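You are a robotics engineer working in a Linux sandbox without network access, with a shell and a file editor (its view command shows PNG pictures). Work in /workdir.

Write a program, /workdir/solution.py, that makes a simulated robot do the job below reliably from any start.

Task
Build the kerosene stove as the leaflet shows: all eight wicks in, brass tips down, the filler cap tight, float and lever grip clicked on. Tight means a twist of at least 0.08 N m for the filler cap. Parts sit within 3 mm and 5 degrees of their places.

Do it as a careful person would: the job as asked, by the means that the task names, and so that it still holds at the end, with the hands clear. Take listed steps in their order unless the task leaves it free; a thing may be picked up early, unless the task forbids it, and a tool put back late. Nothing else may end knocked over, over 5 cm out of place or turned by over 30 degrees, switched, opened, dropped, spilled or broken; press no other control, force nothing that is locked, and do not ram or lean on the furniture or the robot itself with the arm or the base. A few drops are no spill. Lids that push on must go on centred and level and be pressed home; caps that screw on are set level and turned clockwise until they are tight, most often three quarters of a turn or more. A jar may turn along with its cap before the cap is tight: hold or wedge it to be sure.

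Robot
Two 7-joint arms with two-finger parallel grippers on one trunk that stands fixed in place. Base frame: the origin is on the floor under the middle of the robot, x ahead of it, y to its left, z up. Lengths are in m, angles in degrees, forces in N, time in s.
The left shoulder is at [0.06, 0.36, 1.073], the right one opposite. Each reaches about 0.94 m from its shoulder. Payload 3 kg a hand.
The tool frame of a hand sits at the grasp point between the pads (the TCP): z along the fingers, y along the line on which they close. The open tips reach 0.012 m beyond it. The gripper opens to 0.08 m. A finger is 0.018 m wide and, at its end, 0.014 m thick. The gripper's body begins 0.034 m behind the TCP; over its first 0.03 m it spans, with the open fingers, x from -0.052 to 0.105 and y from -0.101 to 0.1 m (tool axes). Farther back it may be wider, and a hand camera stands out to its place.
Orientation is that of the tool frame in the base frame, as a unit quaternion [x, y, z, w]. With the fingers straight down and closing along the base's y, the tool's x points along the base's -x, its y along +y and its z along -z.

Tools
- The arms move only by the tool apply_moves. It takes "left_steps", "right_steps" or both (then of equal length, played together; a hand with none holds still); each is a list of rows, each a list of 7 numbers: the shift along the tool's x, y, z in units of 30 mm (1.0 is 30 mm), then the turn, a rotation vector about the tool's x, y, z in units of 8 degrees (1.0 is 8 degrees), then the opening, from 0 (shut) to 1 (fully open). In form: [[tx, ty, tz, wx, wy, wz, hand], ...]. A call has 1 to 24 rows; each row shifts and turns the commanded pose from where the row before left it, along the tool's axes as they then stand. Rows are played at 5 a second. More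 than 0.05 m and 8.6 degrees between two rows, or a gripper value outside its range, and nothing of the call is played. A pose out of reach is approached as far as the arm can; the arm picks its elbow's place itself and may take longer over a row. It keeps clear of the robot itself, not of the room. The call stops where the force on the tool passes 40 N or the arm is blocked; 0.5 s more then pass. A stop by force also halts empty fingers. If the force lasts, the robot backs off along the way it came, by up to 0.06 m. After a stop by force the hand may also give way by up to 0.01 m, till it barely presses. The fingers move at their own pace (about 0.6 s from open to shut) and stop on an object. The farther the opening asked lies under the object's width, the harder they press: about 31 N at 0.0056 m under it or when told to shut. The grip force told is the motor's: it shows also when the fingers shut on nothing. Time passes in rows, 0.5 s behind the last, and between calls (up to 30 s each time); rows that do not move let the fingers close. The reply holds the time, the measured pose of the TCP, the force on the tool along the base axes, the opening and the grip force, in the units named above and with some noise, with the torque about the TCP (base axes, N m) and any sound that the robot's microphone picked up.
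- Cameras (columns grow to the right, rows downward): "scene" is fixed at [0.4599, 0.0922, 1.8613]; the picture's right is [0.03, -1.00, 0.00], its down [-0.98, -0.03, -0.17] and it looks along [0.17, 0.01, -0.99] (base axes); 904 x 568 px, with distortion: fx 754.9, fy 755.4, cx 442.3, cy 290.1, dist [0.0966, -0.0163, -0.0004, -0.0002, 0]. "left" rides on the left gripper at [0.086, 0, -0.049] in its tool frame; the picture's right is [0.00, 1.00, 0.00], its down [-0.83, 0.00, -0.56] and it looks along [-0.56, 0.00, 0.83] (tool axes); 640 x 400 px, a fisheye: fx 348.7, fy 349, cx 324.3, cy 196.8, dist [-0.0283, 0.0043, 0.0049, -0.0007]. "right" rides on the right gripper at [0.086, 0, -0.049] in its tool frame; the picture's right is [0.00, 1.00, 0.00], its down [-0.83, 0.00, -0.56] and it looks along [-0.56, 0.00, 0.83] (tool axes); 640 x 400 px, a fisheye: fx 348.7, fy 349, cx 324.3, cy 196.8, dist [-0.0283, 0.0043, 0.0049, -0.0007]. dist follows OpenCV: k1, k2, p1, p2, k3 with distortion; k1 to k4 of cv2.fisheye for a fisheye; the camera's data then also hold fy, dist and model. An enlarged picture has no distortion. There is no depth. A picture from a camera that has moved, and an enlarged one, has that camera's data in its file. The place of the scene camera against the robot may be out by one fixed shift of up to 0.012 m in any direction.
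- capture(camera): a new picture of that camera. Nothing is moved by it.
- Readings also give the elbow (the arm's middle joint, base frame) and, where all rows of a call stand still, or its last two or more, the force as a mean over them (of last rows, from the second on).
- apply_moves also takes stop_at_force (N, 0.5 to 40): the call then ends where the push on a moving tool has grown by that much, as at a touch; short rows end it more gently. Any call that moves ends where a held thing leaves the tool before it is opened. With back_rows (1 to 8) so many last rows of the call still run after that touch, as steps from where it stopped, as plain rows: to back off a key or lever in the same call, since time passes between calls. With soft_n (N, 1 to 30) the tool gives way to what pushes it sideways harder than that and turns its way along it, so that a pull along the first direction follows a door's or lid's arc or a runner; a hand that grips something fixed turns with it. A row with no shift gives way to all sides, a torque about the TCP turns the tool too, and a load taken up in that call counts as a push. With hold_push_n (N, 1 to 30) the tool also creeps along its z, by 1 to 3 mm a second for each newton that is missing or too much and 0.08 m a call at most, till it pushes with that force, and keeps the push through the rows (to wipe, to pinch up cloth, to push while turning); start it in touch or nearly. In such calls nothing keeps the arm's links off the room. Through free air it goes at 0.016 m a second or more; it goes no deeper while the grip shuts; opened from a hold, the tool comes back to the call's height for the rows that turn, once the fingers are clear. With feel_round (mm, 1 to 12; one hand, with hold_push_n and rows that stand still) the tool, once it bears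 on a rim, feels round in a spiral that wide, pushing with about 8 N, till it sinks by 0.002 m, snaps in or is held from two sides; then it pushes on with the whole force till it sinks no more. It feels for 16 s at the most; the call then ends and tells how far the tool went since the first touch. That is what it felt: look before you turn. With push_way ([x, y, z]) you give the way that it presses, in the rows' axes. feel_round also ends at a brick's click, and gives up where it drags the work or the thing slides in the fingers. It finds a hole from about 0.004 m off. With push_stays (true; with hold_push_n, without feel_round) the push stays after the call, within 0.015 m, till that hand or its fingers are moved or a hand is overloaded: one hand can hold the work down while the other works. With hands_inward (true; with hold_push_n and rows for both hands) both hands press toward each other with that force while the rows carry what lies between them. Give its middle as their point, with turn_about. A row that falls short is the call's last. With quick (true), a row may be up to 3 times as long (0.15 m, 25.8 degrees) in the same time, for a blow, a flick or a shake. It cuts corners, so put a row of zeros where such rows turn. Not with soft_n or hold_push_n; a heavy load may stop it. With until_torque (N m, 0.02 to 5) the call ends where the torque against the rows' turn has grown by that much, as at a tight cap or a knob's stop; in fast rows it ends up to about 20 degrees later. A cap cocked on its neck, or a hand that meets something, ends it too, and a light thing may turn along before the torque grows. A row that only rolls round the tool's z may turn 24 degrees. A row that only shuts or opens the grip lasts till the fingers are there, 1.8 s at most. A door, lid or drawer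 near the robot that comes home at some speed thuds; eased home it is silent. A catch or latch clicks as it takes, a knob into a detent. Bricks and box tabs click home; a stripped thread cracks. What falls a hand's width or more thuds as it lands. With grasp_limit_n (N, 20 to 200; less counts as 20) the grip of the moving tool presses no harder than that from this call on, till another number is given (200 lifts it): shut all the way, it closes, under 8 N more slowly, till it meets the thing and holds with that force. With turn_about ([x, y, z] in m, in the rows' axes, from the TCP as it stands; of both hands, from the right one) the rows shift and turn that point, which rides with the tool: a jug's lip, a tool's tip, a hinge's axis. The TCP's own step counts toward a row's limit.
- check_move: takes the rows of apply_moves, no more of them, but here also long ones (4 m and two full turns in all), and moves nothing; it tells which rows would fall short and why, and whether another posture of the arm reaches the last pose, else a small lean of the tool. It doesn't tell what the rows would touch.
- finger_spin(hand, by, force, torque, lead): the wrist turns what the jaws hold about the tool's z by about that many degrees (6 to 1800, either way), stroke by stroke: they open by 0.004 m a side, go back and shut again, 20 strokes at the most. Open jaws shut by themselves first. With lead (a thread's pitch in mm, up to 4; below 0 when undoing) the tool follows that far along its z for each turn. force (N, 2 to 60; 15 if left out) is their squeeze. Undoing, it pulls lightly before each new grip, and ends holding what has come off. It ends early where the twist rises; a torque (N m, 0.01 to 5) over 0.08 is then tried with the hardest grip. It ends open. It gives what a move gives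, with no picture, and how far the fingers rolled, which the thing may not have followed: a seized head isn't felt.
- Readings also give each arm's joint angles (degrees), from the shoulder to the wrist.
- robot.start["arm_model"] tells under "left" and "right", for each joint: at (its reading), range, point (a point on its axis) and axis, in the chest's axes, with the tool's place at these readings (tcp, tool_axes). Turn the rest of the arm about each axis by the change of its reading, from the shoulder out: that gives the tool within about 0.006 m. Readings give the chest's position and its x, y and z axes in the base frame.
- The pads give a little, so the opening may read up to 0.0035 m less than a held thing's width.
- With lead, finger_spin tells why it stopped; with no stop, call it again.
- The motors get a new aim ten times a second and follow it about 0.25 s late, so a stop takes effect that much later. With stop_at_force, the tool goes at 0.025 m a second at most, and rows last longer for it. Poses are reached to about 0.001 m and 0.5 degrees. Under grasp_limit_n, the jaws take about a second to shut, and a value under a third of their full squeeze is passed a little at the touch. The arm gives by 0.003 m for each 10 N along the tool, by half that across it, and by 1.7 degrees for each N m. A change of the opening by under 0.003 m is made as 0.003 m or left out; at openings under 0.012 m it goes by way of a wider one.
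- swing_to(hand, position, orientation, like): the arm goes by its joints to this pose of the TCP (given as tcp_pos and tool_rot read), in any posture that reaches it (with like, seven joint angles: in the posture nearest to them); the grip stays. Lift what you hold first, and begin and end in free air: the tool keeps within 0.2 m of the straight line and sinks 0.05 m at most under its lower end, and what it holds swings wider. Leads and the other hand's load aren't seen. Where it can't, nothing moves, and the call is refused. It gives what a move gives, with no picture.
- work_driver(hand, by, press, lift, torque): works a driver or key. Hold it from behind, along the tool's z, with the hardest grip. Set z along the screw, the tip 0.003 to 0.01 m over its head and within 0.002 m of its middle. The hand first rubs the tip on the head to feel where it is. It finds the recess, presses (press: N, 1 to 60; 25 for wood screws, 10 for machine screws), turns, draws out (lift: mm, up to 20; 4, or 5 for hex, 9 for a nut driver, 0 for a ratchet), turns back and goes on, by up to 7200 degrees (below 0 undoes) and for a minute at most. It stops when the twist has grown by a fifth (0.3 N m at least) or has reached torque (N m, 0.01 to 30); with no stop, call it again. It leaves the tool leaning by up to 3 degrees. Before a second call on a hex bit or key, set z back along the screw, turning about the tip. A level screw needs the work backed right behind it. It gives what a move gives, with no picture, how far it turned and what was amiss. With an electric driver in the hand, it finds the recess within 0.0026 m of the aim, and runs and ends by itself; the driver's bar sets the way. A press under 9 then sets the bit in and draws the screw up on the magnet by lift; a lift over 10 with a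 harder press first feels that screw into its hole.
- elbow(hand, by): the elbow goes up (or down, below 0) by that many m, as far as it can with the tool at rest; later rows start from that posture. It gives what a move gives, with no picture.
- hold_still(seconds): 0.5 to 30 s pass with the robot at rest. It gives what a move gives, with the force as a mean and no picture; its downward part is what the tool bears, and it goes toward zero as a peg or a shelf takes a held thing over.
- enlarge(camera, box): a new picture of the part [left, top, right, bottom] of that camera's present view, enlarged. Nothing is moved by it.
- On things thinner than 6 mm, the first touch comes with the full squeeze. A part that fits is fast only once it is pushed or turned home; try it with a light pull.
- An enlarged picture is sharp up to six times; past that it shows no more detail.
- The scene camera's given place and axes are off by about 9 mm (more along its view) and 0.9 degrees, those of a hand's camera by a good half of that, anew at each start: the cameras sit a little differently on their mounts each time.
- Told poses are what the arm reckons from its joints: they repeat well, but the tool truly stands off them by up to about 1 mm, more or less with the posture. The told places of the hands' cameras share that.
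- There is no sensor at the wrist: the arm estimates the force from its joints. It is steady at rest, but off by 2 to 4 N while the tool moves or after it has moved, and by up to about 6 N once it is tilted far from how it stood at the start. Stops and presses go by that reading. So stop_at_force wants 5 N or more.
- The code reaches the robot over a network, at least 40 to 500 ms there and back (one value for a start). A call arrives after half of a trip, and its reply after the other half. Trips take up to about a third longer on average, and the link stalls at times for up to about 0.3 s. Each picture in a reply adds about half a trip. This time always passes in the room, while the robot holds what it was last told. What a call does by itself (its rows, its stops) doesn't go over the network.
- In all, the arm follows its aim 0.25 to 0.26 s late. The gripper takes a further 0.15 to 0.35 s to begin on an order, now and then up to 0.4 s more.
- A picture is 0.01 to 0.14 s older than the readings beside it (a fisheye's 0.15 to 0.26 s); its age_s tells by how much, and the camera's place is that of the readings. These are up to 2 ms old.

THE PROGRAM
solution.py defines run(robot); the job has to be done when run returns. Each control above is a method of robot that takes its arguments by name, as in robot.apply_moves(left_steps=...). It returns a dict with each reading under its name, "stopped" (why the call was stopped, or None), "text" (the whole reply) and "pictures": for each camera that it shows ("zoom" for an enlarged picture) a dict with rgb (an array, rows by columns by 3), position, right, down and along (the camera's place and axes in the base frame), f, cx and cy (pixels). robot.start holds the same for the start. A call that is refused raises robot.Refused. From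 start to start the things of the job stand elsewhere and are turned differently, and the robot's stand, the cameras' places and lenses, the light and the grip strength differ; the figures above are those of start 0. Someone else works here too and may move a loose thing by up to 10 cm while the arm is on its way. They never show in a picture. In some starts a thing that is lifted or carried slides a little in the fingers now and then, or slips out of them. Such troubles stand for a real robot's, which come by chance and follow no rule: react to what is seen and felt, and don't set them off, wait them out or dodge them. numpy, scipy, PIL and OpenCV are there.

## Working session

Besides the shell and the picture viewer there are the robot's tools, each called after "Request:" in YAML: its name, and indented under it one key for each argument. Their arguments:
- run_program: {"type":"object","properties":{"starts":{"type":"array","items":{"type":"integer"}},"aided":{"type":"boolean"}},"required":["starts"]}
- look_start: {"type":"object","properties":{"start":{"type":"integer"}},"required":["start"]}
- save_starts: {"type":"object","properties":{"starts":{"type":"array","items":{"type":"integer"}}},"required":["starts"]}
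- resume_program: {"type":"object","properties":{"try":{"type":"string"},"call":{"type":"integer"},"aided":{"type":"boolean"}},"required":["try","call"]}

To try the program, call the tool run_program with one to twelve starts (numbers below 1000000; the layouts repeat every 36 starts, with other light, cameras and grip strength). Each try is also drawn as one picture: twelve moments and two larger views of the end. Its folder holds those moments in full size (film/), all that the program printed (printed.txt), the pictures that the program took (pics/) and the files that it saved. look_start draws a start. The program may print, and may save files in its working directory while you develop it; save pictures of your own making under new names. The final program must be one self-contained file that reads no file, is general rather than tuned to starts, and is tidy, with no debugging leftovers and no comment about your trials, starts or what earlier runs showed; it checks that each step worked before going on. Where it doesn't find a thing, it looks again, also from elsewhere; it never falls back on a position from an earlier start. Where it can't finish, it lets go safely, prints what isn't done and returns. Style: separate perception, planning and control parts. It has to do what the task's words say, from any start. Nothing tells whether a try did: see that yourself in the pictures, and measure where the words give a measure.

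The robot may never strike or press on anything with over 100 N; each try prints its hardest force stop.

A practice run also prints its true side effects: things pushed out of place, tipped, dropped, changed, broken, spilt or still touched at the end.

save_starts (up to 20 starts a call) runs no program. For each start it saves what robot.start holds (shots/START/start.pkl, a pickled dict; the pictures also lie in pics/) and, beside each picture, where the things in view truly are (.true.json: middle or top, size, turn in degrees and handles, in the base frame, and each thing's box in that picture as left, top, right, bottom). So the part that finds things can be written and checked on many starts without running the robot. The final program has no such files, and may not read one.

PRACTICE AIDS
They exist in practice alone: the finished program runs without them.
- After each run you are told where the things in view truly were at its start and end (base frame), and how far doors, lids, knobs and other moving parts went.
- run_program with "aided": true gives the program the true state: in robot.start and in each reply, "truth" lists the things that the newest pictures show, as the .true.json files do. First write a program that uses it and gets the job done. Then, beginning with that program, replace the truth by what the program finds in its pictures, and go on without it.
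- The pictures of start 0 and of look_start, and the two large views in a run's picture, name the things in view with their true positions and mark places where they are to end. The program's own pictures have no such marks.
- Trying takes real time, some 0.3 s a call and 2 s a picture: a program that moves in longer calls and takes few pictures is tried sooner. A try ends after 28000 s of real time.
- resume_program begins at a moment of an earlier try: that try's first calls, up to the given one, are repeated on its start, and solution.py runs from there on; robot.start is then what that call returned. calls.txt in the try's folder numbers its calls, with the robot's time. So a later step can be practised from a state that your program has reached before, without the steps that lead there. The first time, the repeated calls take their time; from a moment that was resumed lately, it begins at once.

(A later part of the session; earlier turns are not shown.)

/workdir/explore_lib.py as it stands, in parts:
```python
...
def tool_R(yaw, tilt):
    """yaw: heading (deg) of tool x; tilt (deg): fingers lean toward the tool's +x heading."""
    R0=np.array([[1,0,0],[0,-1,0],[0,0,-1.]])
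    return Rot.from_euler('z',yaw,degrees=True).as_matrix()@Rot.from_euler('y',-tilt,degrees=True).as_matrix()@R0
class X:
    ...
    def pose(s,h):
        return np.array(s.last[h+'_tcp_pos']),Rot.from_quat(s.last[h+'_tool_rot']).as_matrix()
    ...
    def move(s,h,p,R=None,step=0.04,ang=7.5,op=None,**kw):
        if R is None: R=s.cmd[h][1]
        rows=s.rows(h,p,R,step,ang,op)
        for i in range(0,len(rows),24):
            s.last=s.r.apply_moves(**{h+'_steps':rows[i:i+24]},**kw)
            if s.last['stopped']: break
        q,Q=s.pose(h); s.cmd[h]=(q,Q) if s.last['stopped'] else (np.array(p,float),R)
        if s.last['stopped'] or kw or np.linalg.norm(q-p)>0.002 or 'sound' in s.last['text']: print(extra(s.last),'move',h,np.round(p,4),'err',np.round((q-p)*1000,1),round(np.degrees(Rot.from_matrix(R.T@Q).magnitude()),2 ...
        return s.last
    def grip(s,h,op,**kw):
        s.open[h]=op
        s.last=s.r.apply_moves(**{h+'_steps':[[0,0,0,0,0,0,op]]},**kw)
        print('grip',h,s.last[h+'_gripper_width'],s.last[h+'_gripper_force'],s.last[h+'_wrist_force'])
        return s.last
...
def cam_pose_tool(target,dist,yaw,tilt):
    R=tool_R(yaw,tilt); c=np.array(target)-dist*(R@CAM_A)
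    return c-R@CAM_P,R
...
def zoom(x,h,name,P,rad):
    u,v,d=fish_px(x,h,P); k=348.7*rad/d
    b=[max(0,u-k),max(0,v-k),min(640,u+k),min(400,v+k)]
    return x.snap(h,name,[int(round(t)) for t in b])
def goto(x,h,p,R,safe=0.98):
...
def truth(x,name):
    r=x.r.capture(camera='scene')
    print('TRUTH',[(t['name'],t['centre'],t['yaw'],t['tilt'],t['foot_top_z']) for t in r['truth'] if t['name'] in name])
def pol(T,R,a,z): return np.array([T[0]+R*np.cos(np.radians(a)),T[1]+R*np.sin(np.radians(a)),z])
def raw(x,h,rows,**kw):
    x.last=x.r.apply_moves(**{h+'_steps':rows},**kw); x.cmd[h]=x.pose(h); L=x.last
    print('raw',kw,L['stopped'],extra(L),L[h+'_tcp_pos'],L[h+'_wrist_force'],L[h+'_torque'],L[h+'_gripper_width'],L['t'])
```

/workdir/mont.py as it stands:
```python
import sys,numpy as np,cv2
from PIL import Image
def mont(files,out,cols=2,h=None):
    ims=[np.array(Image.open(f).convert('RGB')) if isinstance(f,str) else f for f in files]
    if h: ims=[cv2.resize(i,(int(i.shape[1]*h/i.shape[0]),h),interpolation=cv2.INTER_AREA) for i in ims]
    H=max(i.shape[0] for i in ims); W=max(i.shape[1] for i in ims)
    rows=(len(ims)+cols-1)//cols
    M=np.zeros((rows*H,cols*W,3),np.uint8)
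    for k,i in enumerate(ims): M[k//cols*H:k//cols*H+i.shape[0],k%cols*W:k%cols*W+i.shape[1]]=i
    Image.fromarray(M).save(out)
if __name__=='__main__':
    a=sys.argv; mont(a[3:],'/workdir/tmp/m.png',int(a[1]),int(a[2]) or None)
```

Request:
run_program:
  starts: [7]
  aided: true

```text
start 7: the program ran to its end; ended at 158 s after 95 calls; force stops 0; side effects: ws plate is still touched; picture: runs/008_start7/film.png
truly, at the start (base frame, m): stove wick middle [0.521, 0.132, 0.797], turned -90.0 degrees; stove wick middle [0.559, 0.132, 0.797], turned -90.0 degrees; stove wick middle [0.521, 0.094, 0.797], turned -90.0 degrees; stove wick middle [0.559, 0.094, 0.797], turned -90.0 degrees; stove wick middle [0.521, 0.056, 0.797], turned -90.0 degrees; stove wick middle [0.559, 0.056, 0.797], turned -90.0 degrees; stove wick middle [0.521, 0.018, 0.797], turned -90.0 degrees; stove wick middle [0.559, 0.018, 0.797], turned -90.0 degrees; inner sleeve middle [0.609, -0.316, 0.796], turned 116.0 degrees; outer sleeve middle [0.72, -0.32, 0.794], turned -90.0 degrees; heat jacket middle [0.721, -0.491, 0.792], turned 77.0 degrees; flame plate middle [0.567, -0.476, 0.761], turned 73.0 degrees; pot stand middle [0.703, 0.135, 0.821], turned -90.0 degrees; filler cap middle [0.47, -0.368, 0.758], turned -149.0 degrees; oil float middle [0.54, -0.21, 0.765], turned -90.0 degrees; lever grip middle [0.54, -0.26, 0.762], turned 86.0 degrees
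truly, at the end (base frame, m): stove wick middle [0.521, 0.132, 0.797], turned -90.0 degrees; stove wick middle [0.559, 0.132, 0.797], turned -90.0 degrees; stove wick middle [0.521, 0.094, 0.797], turned -90.0 degrees; stove wick middle [0.559, 0.094, 0.797], turned -90.0 degrees; stove wick middle [0.521, 0.056, 0.797], turned -90.0 degrees; stove wick middle [0.559, 0.056, 0.797], turned -90.0 degrees; stove wick middle [0.521, 0.018, 0.797], turned -90.0 degrees; stove wick middle [0.559, 0.018, 0.797], turned -90.0 degrees; inner sleeve middle [0.609, -0.316, 0.796], turned 116.0 degrees; outer sleeve middle [0.72, -0.32, 0.794], turned -90.0 degrees; heat jacket middle [0.721, -0.491, 0.792], turned 77.0 degrees; flame plate middle [0.499, -0.08, 0.979], turned 74.0 degrees; pot stand middle [0.703, 0.135, 0.821], turned -90.0 degrees; filler cap middle [0.621, -0.118, 0.815], turned -152.0 degrees; oil float middle [0.743, -0.197, 0.819], turned -3.0 degrees; lever grip middle [0.766, -0.026, 0.821], turned 178.0 degrees
row 6 (right hand)': "the force on the tool changed by as much as was asked; the commanded pose now lies on the row's line, as far along as the tool got"} move right [ 0.732  -0.2027  0.82  ] err [ 0.9  0.6 11. ] 0.23 stopped in row 6 (right hand): the force on the tool changed by as much as was asked; the commanded pose now lies on the row's line, as far along as the tool got [-128.5, -56.3, 131.5, 89.9, 48.0, 56.6, -12.1] [-2.0, -0.4, 1.7] 0.02 t 71.6
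{'heard': 'snap'} move right [ 0.732  -0.2027  0.82  ] err [1.1 0.8 9.5] 0.38 None [-128.5, -56.4, 131.6, 89.9, 48.3, 56.2, -12.4] [-3.7, 0.5, 19.4] 0.02 t 73.0
grip right 0.032 0.1 [-1.0, -0.7, 0.7]
TRUTH [('oil float', [0.732, -0.203, 0.819], 0.0, 0, [0.805, 0.833])]
grip right 0.048 0.1 [0.7, -1.3, 1.3]
grip right 0.0292 40.5 [-1.1, -0.1, 1.4]
{'stopped in row 4 (right hand)': "the force on the tool changed by as much as was asked; the commanded pose now lies on the row's line, as far along as the tool got"} move right [ 0.606 -0.13   0.815] err [-0.8 -0.4 13.4] 0.28 stopped in row 4 (right hand): the force on the tool changed by as much as was asked; the commanded pose now lies on the row's line, as far along as the tool got [-95.9, -60.7, 112.5, 112.7, 68.3, 60.4, 73.0] [0.3, -0.8, 1.5] 0.0292 t 106.4
TRUTH [('filler cap', [0.605, -0.13, 0.822], -149.0, 0, [0.815, 0.829])]
the force on the tool changed by as much as was asked; the commanded pose is now the measured one {'fingers rolled': 0.0, 'strokes': 0} t: 130.0
left_tcp_pos: [0.4994, 0.0916, 1.0487]
left_tool_rot: [0.652, 0.654, -0.271, 0.271]
left_wrist_force: [0.5, -2.5, 0.9]
left_torque: [0.17, 0.23, 0.0]
left_gripper_width: 0.08
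left_gripper_force: 0.1
left_joint angles: [101.3, -39.7, -76.2, 143.0, 5.7, 28.1, -72.6]
left_elbow: [0.175, 0.528, 1.3288]
right_tcp_pos: [0.6048, -0.1295, 0.8356]
right_tool_rot: [0.717, -0.697, 0.007, 0.003]
right_wrist_force: [-2.4, 1.0, 2.1]
right_torque: [-0.17, -0.35, 0.01]
right_gripper_width: 0.08
right_gripper_force: 0.1
right_joint angles: [-105.1, -45.0, 126.0, 114.8, 49.8, 47.2, -99.8]
right_elbow: [0.191, -0.1278, 1.2619]
chest position: [-0.0, -0.0, 1.0731]
chest axes: [[1.0, 0.0, 0.0], [0.0, 1.0, 0.0], [0.0, 0.0, 1.0]]
stopped: the force on the tool changed by as much as was asked; the commanded pose is now the measured one
fingers rolled: 0.0
strokes: 0
TRUTH [('filler cap', [0.621, -0.118, 0.815], -152.0, 0, [0.808, 0.822])]
grip right 0.04 0.0 [-0.5, 0.6, 0.9]
grip right 0.0138 40.2 [-1.7, 2.2, 0.2]
```

```bash
cd /workdir/runs/008_start7; head -12 printed.txt | sed 's/the force on the tool changed by as much as was asked; the commanded pose now lies on the row.s line, as far along as the tool got/F/g' | cut -c1-330; grep -n spin calls.txt; python3 ../../mont.py 5 380 grip_own.png grip_side.png grip_under.png grip_over.png float_pre.png float_own.png float_side.png float_under.png float_over.png cap_own.png cap_side.png cap_under.png cap_over.png plate_side.png plate_under.png
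```

```text
grip right 0.04 0.0 [0.1, 0.1, 0.5]
grip right 0.022 39.7 [-2.0, -0.8, 0.1]
{'stopped in row 4 (right hand)': "F"} move right [ 0.747  -0.0313  0.815 ] err [ 0.6 -0.  24. ] 0.92 stopped in row 4 (right hand): F [-127.6, -65.6, 134.6, 65.6, 46.4, 65.7, 6.6] [-0.5, 2.8, 3.4] 0.022 t 37.6
{'stopped in row 7 (right hand)': "F"} move right [ 0.747  -0.0313  0.815 ] err [ 2.2 -1.5 20.6] 2.34 stopped in row 7 (right hand): F [-127.9, -65.1, 135.2, 67.0, 48.5, 64.0, 4.6] [-0.6, 0.5, 0.5] 0.022 t 39.6
grip right 0.036 0.0 [-2.3, -0.3, 3.4]
TRUTH [('lever grip', [0.747, -0.031, 0.821], -178.0, 0, [0.809, 0.832])]
grip right 0.04 0.1 [-0.3, -0.7, 3.2]
grip right 0.02 40.3 [0.4, 0.2, 2.1]
{'stopped in row 6 (right hand)': "F"} move right [ 0.732  -0.2027  0.82  ] err [ 0.9  0.6 11. ] 0.23 stopped in row 6 (right hand): F [-128.5, -56.3, 131.5, 89.9, 48.0, 56.6, -12.1] [-2.0, -0.4, 1.7] 0.02 t 71.6
{'heard': 'snap'} move right [ 0.732  -0.2027  0.82  ] err [1.1 0.8 9.5] 0.38 None [-128.5, -56.4, 131.6, 89.9, 48.3, 56.2, -12.4] [-3.7, 0.5, 19.4] 0.02 t 73.0
grip right 0.032 0.1 [-1.0, -0.7, 0.7]
TRUTH [('oil float', [0.732, -0.203, 0.819], 0.0, 0, [0.805, 0.833])]
75:75 130.0 s finger_spin
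```

View /workdir/tmp/m.png

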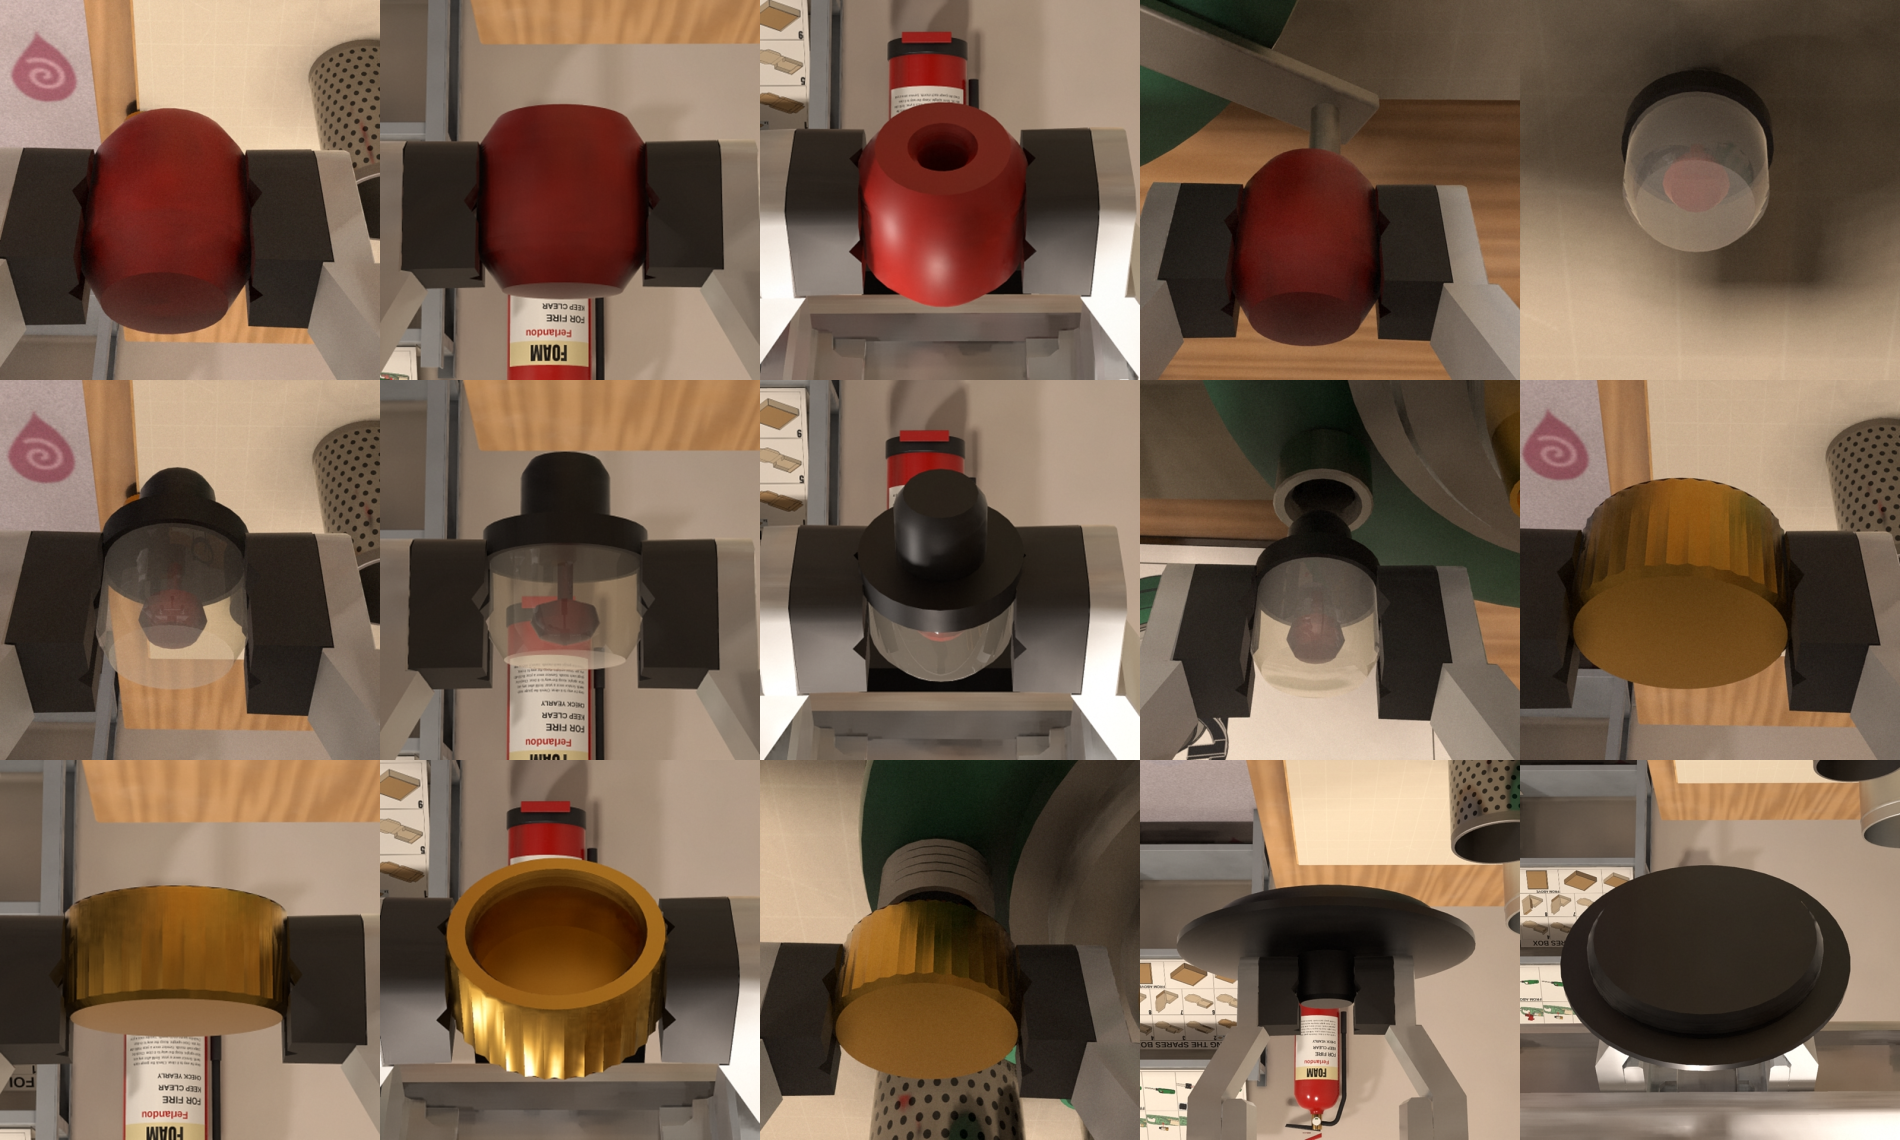

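```bash
cd /workdir
cat > body.py <<'E'
def run(robot):
    x=X(robot); T=[0.64,0.02]
    def up(h,z=0.98): p=x.cmd[h][0]; x.move(h,[p[0],p[1],z],step=0.02)
    def down(h,z,F=8,step=0.004): p=x.cmd[h][0]; x.move(h,[p[0],p[1],z],step=step,stop_at_force=F)
    def pick(h,P,op,yaw,tilt=0):
        x.move(h,[P[0],P[1],0.98],tool_R(yaw,tilt),op=op); x.move(h,[P[0],P[1],P[2]+0.02]); x.move(h,P,step=0.01); x.grip(h,0)
    h='left'
    x.move('right',[0.45,-0.35,1.08])
    pick(h,[0.527,0.348,0.7655],0.55,180); up(h)
    P=pol(T,0.084,180,0)
    x.move(h,[P[0],P[1],0.98],tool_R(204,0)); x.move(h,[P[0],P[1],0.835],step=0.02)
    down(h,0.818,8); truth(x,['filler cap'])
    for k in range(14):
        z=x.pose(h)[0][2]
        raw(x,h,[[0,0,0.002,0,0,0.75,0]]*8,until_torque=0.25); st=x.last['stopped']
        x.last=robot.hold_still(seconds=0.5); print('  rest',x.last[h+'_torque'],x.last[h+'_wrist_force'])
        truth(x,['filler cap','stove wick0'])
        x.grip(h,0.44)
        if st: break
        x.move(h,[P[0],P[1],0.8235],tool_R(204,0)); x.grip(h,0)
    zoom(x,h,'capdone',[P[0],P[1],0.815],0.04)
    up(h)
    for i,(wy,a) in enumerate([(0.168,22.5),(0.206,67.5)]):
        pick(h,[0.471,wy,0.843],0.2,180); up(h,0.96)
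        P=pol(T,0.042,a,0)+[0.0025*i,0,0]
        x.move(h,[P[0],P[1],0.96]); x.move(h,[P[0],P[1],0.935]); zoom(x,h,f'wick{i}',[P[0],P[1],0.87],0.06)
        down(h,0.89 if i else 0.8495,10,0.008); x.grip(h,0.17); up(h,0.92)
    truth(x,['stove wick'])
    x.move(h,[0.45,0.3,1.05])
    pL,RL=cam_pose_tool([0.64,0.02,0.87],0.28,130,-30)
    x.move(h,pL+[0,0,0.03],RL)
    h='right'
    def side(n): zoom(x,'left',n,[0.64,0.02,0.87],0.11)
    pick(h,[0.54,-0.143,0.837],1,180); up(h,0.97); zoom(x,h,'inner_own',x.cmd[h][0]-[0,0,0.04],0.07)
    x.move(h,[0.64,0.02,0.97]); x.move(h,[0.64,0.02,0.93]); down(h,0.905); x.grip(h,0.95); up(h,1.0); truth(x,['inner sleeve'])
    pick(h,[0.67,-0.17-0.0515,0.840],0.15,180); up(h,1.03); zoom(x,h,'outer_own',x.cmd[h][0]+[0,0.05,-0.04],0.09); truth(x,['outer sleeve'])
    x.move(h,[0.64,0.02-0.0515,1.03]); x.move(h,[0.64,0.02-0.0515,0.945],step=0.02); down(h,0.902); side('outer_in'); x.grip(h,0.08); truth(x,['outer sleeve','inner sleeve']); up(h,1.0); truth(x,['outer sleeve','inner sleeve'])
    pick(h,[0.66,-0.33-0.0645,0.837],0.15,180); up(h,1.03); zoom(x,h,'jacket_own',x.cmd[h][0]+[0,0.06,-0.04],0.1); truth(x,['heat jacket'])
    x.move(h,[0.64,0.02-0.0645,1.03]); x.move(h,[0.64,0.02-0.0645,0.945],step=0.02); down(h,0.9175); side('jacket_in'); truth(x,['heat jacket']); x.grip(h,0.15); up(h,1.0); truth(x,['outer sleeve','heat jacket'])
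    pick(h,[0.481,-0.339,0.774],0.4,180); up(h,0.98); x.move(h,[0.64,0.02,0.98]); x.move(h,[0.64,0.02,0.945]); down(h,0.925); x.grip(h,0.3); up(h,1.03); truth(x,['flame plate'])
    side('plate_in')
    x.move(h,[0.45,-0.3,1.08])
    h='left'
    for i,(yaw,tilt) in enumerate([(180,-20),(130,10),(90,34)]):
        p,R=cam_pose_tool([0.65,0.285,0.84],0.33,yaw,tilt); goto(x,h,p,R); zoom(x,h,f'stand{i}',[0.65,0.285,0.83],0.125)
    G=pol([0.65,0.285],0.083,60,0.883)
    pick(h,G,0.45,150); up(h,1.07); truth(x,['pot stand']); zoom(x,h,'stand_own',[0.65,0.285,1.0],0.14)
    G=pol(T,0.083,60,1.07); x.move(h,G); x.move(h,G-[0,0,0.115],step=0.02); truth(x,['pot stand']); down(h,0.93); truth(x,['pot stand']); x.grip(h,0.45); up(h,1.07); truth(x,['pot stand'])
E
sed -i "s/print(extra(s.last),'move',h,np.round(p,4),'err',np.round((q-p)\*1000,1),round(np.degrees(Rot.from_matrix(R.T@Q).magnitude()),2),s.last\['stopped'\],/print(s.last.get('heard',''),'move',h,np.round(p,4),'err',np.round((q-p)*1000,1),round(np.degrees(Rot.from_matrix(R.T@Q).magnitude()),2),(s.last['stopped'] or '')[:60],/; s/print('raw',kw,L\['stopped'\],extra(L),/print('raw',(L['stopped'] or '')[:90],L.get('heard',''),/" explore_lib.py
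cat explore_lib.py body.py > solution.py
```

```text
(no output)
```

Request:
run_program:
  starts: [11]
  aided: true

```text
start 11: the program ran to its end; ended at 208 s after 126 calls; force stops 2, the hardest at 160 N; side effects: none; picture: runs/009_start11/film.png
truly, at the start (base frame, m): stove wick middle [0.471, 0.282, 0.797], turned -90.0 degrees; stove wick middle [0.509, 0.282, 0.797], turned -90.0 degrees; stove wick middle [0.471, 0.244, 0.797], turned -90.0 degrees; stove wick middle [0.509, 0.244, 0.797], turned -90.0 degrees; stove wick middle [0.471, 0.206, 0.797], turned -90.0 degrees; stove wick middle [0.509, 0.206, 0.797], turned -90.0 degrees; stove wick middle [0.471, 0.168, 0.797], turned -90.0 degrees; stove wick middle [0.509, 0.168, 0.797], turned -90.0 degrees; inner sleeve middle [0.54, -0.143, 0.796], turned -124.0 degrees; outer sleeve middle [0.67, -0.17, 0.794], turned -90.0 degrees; heat jacket middle [0.66, -0.33, 0.792], turned -90.0 degrees; flame plate middle [0.481, -0.339, 0.761], turned -111.0 degrees; pot stand middle [0.653, 0.285, 0.821], turned -90.0 degrees; filler cap middle [0.527, 0.348, 0.758], turned 102.0 degrees; oil float middle [0.505, 0.12, 0.762], turned 38.0 degrees; lever grip middle [0.448, -0.179, 0.762], turned -125.0 degrees
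truly, at the end (base frame, m): stove wick middle [0.471, 0.282, 0.797], turned -90.0 degrees; stove wick middle [0.509, 0.282, 0.797], turned -90.0 degrees; stove wick middle [0.471, 0.244, 0.797], turned -90.0 degrees; stove wick middle [0.509, 0.244, 0.797], turned -90.0 degrees; stove wick middle [0.657, 0.059, 0.805], turned -106.0 degrees; stove wick middle [0.509, 0.206, 0.797], turned -90.0 degrees; stove wick middle [0.678, 0.036, 0.805], turned -119.0 degrees; stove wick middle [0.509, 0.168, 0.797], turned -90.0 degrees; inner sleeve middle [0.64, 0.021, 0.868], turned -124.0 degrees; outer sleeve middle [0.639, 0.02, 0.859], turned -89.0 degrees; heat jacket middle [0.64, 0.02, 0.85], turned -89.0 degrees; flame plate middle [0.641, 0.02, 0.917], turned -106.0 degrees; pot stand middle [0.64, 0.02, 0.873], turned -90.0 degrees; filler cap middle [0.527, 0.348, 0.758], turned 102.0 degrees; oil float middle [0.504, 0.122, 0.762], turned 100.0 degrees; lever grip middle [0.448, -0.179, 0.762], turned -125.0 degrees
22 t 109.1
TRUTH [('outer sleeve', [0.669, -0.171, 0.984], -89.0, 0, [0.94, 1.028])]
 move right [ 0.64   -0.0315  0.902 ] err [-0.5 -0.3  2.1] 0.53  [19.4, 31.7, 11.4, 99.7, -7.3, 49.3, 33.8] [0.3, -0.4, 1.9] 0.0022 t 117.2
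grip right 0.0062 0.1 [0.4, 0.0, -0.9]
TRUTH [('inner sleeve', [0.64, 0.021, 0.868], -124.0, 0, [0.823, 0.913]), ('outer sleeve', [0.639, 0.02, 0.859], -89.0, 0, [0.816, 0.903])]
TRUTH [('inner sleeve', [0.64, 0.021, 0.868], -124.0, 0, [0.823, 0.913]), ('outer sleeve', [0.639, 0.02, 0.859], -89.0, 0, [0.816, 0.903])]
 move right [ 0.66   -0.3945  0.837 ] err [-0.7  0.2 -1.9] 0.28  [-4.2, 28.9, 0.9, 116.1, -0.4, 35.0, -3.2] [0.1, -0.1, -1.0] 0.0124 t 128.4
grip right 0.0022 41.7 [-0.3, 1.0, -1.2]
 move right [ 0.66   -0.3945  1.03  ] err [-0.8 -1.  -1.9] 0.2  [-4.3, 11.2, 1.0, 110.5, -0.2, 58.4, -3.3] [0.0, 0.8, -2.5] 0.0022 t 132.7
TRUTH [('heat jacket', [0.659, -0.332, 0.984], -89.0, 0, [0.943, 1.026])]
 move right [ 0.64   -0.0445  0.9175] err [-0.3 -0.4 -0.4] 0.16  [18.5, 29.5, 11.3, 101.2, -7.1, 50.0, 32.8] [-0.1, 0.3, -3.0] 0.0022 t 140.8
TRUTH [('heat jacket', [0.639, 0.019, 0.873], -89.0, 1, [0.831, 0.915])]
grip right 0.0124 0.0 [0.5, 0.2, -1.5]
TRUTH [('outer sleeve', [0.639, 0.02, 0.859], -89.0, 0, [0.816, 0.903]), ('heat jacket', [0.64, 0.02, 0.85], -89.0, 0, [0.809, 0.891])]
grip right 0.0136 42.5 [1.0, 0.4, -0.7]
 move right [0.64  0.02  0.925] err [-0.3  0.2  4.9] 0.11 stopped in row 5 (right hand): the force on the tool changed [22.6, 34.3, 12.9, 91.4, -8.8, 55.3, 38.2] [1.1, 0.9, -1.5] 0.0133 t 163.7
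grip right 0.0245 0.0 [1.1, 1.0, -1.7]
TRUTH [('flame plate', [0.641, 0.02, 0.917], -106.0, 0, [0.907, 0.927])]
 move left [0.6121 0.3302 1.0778] err [-2.3 -0.3  0.5] 0.38  [-0.8, 4.2, 6.4, 111.1, -7.9, 71.8, -41.6] [-0.6, -1.9, 1.2] 0.0136 t 178.0
grip left 0.0152 42.2 [0.3, 1.7, 2.5]
TRUTH [('pot stand', [0.654, 0.285, 1.002], -90.0, 4, [0.923, 1.081])]
TRUTH [('pot stand', [0.643, 0.02, 0.887], -90.0, 4, [0.809, 0.965])]
 move left [0.6815 0.0919 0.93  ] err [-1.2  1.2  7. ] 0.71 stopped in row 7 (left hand): the force on the tool changed  [12.5, 30.5, 12.4, 96.6, -7.0, 53.6, -2.7] [-0.1, -0.6, -0.1] 0.0152 t 203.3
TRUTH [('pot stand', [0.641, 0.018, 0.874], -90.0, 1, [0.801, 0.947])]
grip left 0.036 0.0 [0.4, 0.8, 2.5]
 move left [0.6803 0.0931 1.07  ] err [-0.7 -2.4 -0.5] 0.57  [12.6, 23.3, 13.2, 87.5, -5.4, 69.7, -3.4] [0.1, -1.9, 1.1] 0.036 t 207.5
TRUTH [('pot stand', [0.64, 0.02, 0.873], -90.0, 0, [0.803, 0.943])]
```

```bash
cd /workdir/runs/009_start11; head -32 printed.txt | cut -c1-260; python3 ../../mont.py 5 380 wick0.png wick1.png inner_own.png outer_own.png outer_in.png jacket_own.png jacket_in.png stand0.png stand2.png stand_own.png
```

```text
 move left [0.527  0.348  0.7855] err [ 0.2 -0.6 43.6] 0.47 stopped in row 5 (left hand): the force on the tool passed i [0.2, 13.9, 1.2, 143.9, -0.5, 21.7, 1.8] [0.1, -0.8, 1.1] 0.044 t 5.7
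 move left [0.527  0.348  0.7655] err [ 3.8 -0.1 60.4] 3.58 stopped in row 4 (left hand): the force on the tool passed i [-0.5, 14.5, 1.8, 145.4, 0.1, 16.1, 1.0] [-0.1, -0.6, 2.5] 0.044 t 7.2
grip left 0.0 31.9 [-0.2, -0.7, 4.4]
 move left [0.5308 0.3479 0.98  ] err [ 1.6 -1.5 -0.4] 0.58  [-0.5, -6.9, 2.0, 142.4, 1.0, 41.0, 0.6] [-0.3, -0.5, 0.6] 0.0 t 11.7
 move left [0.556 0.02  0.98 ] err [ 1.8 -0.7 -1.4] 0.86  [18.2, 16.1, 17.2, 112.0, -5.7, 53.5, 62.5] [-0.2, 0.2, 1.0] 0.0 t 14.2
 move left [0.556 0.02  0.818] err [ 0.  -0.6  8.7] 0.78 stopped in row 4 (left hand): the force on the tool changed  [21.1, 31.1, 13.3, 114.9, -11.3, 35.9, 66.0] [-0.4, 0.0, 2.7] 0.0 t 18.5
TRUTH [('filler cap', [0.527, 0.348, 0.758], 102.0, 0, [0.751, 0.765])]
raw   [0.5556, 0.019, 0.8265] [0.4, -2.0, 3.5] [0.12, 0.02, -0.19] 0.0 21.4
  rest [0.13, 0.02, -0.17] [0.0, -2.4, 3.9]
TRUTH [('filler cap', [0.527, 0.348, 0.758], 102.0, 0, [0.751, 0.765])]
grip left 0.035 0.1 [-0.5, -0.1, 1.8]
grip left 0.0205 42.4 [-2.0, 1.3, 4.2]
raw stopped in row 3 (left hand): the torque grew by the amount asked; the commanded pose is n  [0.5564, 0.0206, 0.823] [1.3, 1.1, 1.3] [-0.09, 0.11, -0.29] 0.0205 30.6
  rest [-0.17, 0.1, -0.27] [1.4, 0.6, 1.4]
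TRUTH [('filler cap', [0.527, 0.348, 0.758], 102.0, 0, [0.751, 0.765])]
grip left 0.0357 0.1 [1.1, 0.1, 1.3]
grip left 0.0056 42.1 [1.3, 1.3, 3.1]
 move left [0.6788 0.0361 0.8495] err [-0.3  0.4  1.5] 0.47  [17.7, 42.1, 11.8, 90.8, -10.6, 48.3, 34.0] [-1.4, 0.5, 5.9] 0.0056 t 53.8
grip left 0.0136 0.1 [0.5, -0.2, 2.0]
 move left [0.471 0.206 0.98 ] err [-1.8 -0.5 -0.8] 0.53  [8.4, -11.7, 12.3, 146.4, 3.7, 44.9, 18.3] [0.5, -1.7, 0.3] 0.0167 t 59.8
grip left 0.0056 42.4 [0.3, -0.5, 2.2]
 move left [0.471 0.206 0.96 ] err [-1.9 -0.5 -0.8] 0.41  [8.1, -9.1, 12.8, 147.1, 3.2, 42.0, 18.8] [0.4, -0.3, 0.7] 0.0056 t 66.2
 move left [0.6586 0.0588 0.89  ] err [ 0.1  1.2 36.3] 0.36 stopped in row 3 (left hand): the force on the tool changed  [14.9, 30.7, 13.5, 98.1, -8.6, 52.4, 32.2] [0.0, -1.0, 2.9] 0.0056 t 71.7
grip left 0.0136 0.1 [-0.1, -1.0, 2.9]
TRUTH [('stove wick', [0.471, 0.282, 0.797], -90.0, 0, [0.751, 0.843]), ('stove wick', [0.509, 0.282, 0.797], -90.0, 0, [0.751, 0.843]), ('stove wick', [0.471, 0.244, 0.797], -90.0, 0, [0.751, 0.843]), ('stove wick', [0.509, 0.244, 0.797], -90.0, 0, [0.751, 0.
grip right 0.0635 41.7 [0.5, 0.5, -0.9]
 move right [0.64  0.02  0.905] err [0.3 0.2 3.4] 0.26 stopped in row 7 (right hand): the force on the tool changed [22.9, 36.1, 12.4, 91.7, -9.4, 53.2, 38.6] [0.6, -0.5, -0.4] 0.0635 t 95.9
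grip right 0.0756 0.1 [0.4, -0.1, -0.8]
TRUTH [('inner sleeve', [0.64, 0.021, 0.868], -124.0, 0, [0.823, 0.913])]
grip right 0.0022 41.5 [-0.8, -0.2, -1.0]
 move right [ 0.67   -0.2215  1.03  ] err [-0.8 -0.8 -1.7] 0.38  [5.7, 15.6, 7.7, 104.4, -2.3, 60.5, 14.2] [-0.4, 0.2, -2.1] 0.0022 t 109.1
TRUTH [('outer sleeve', [0.669, -0.171, 0.984], -89.0, 0, [0.94, 1.028])]
```

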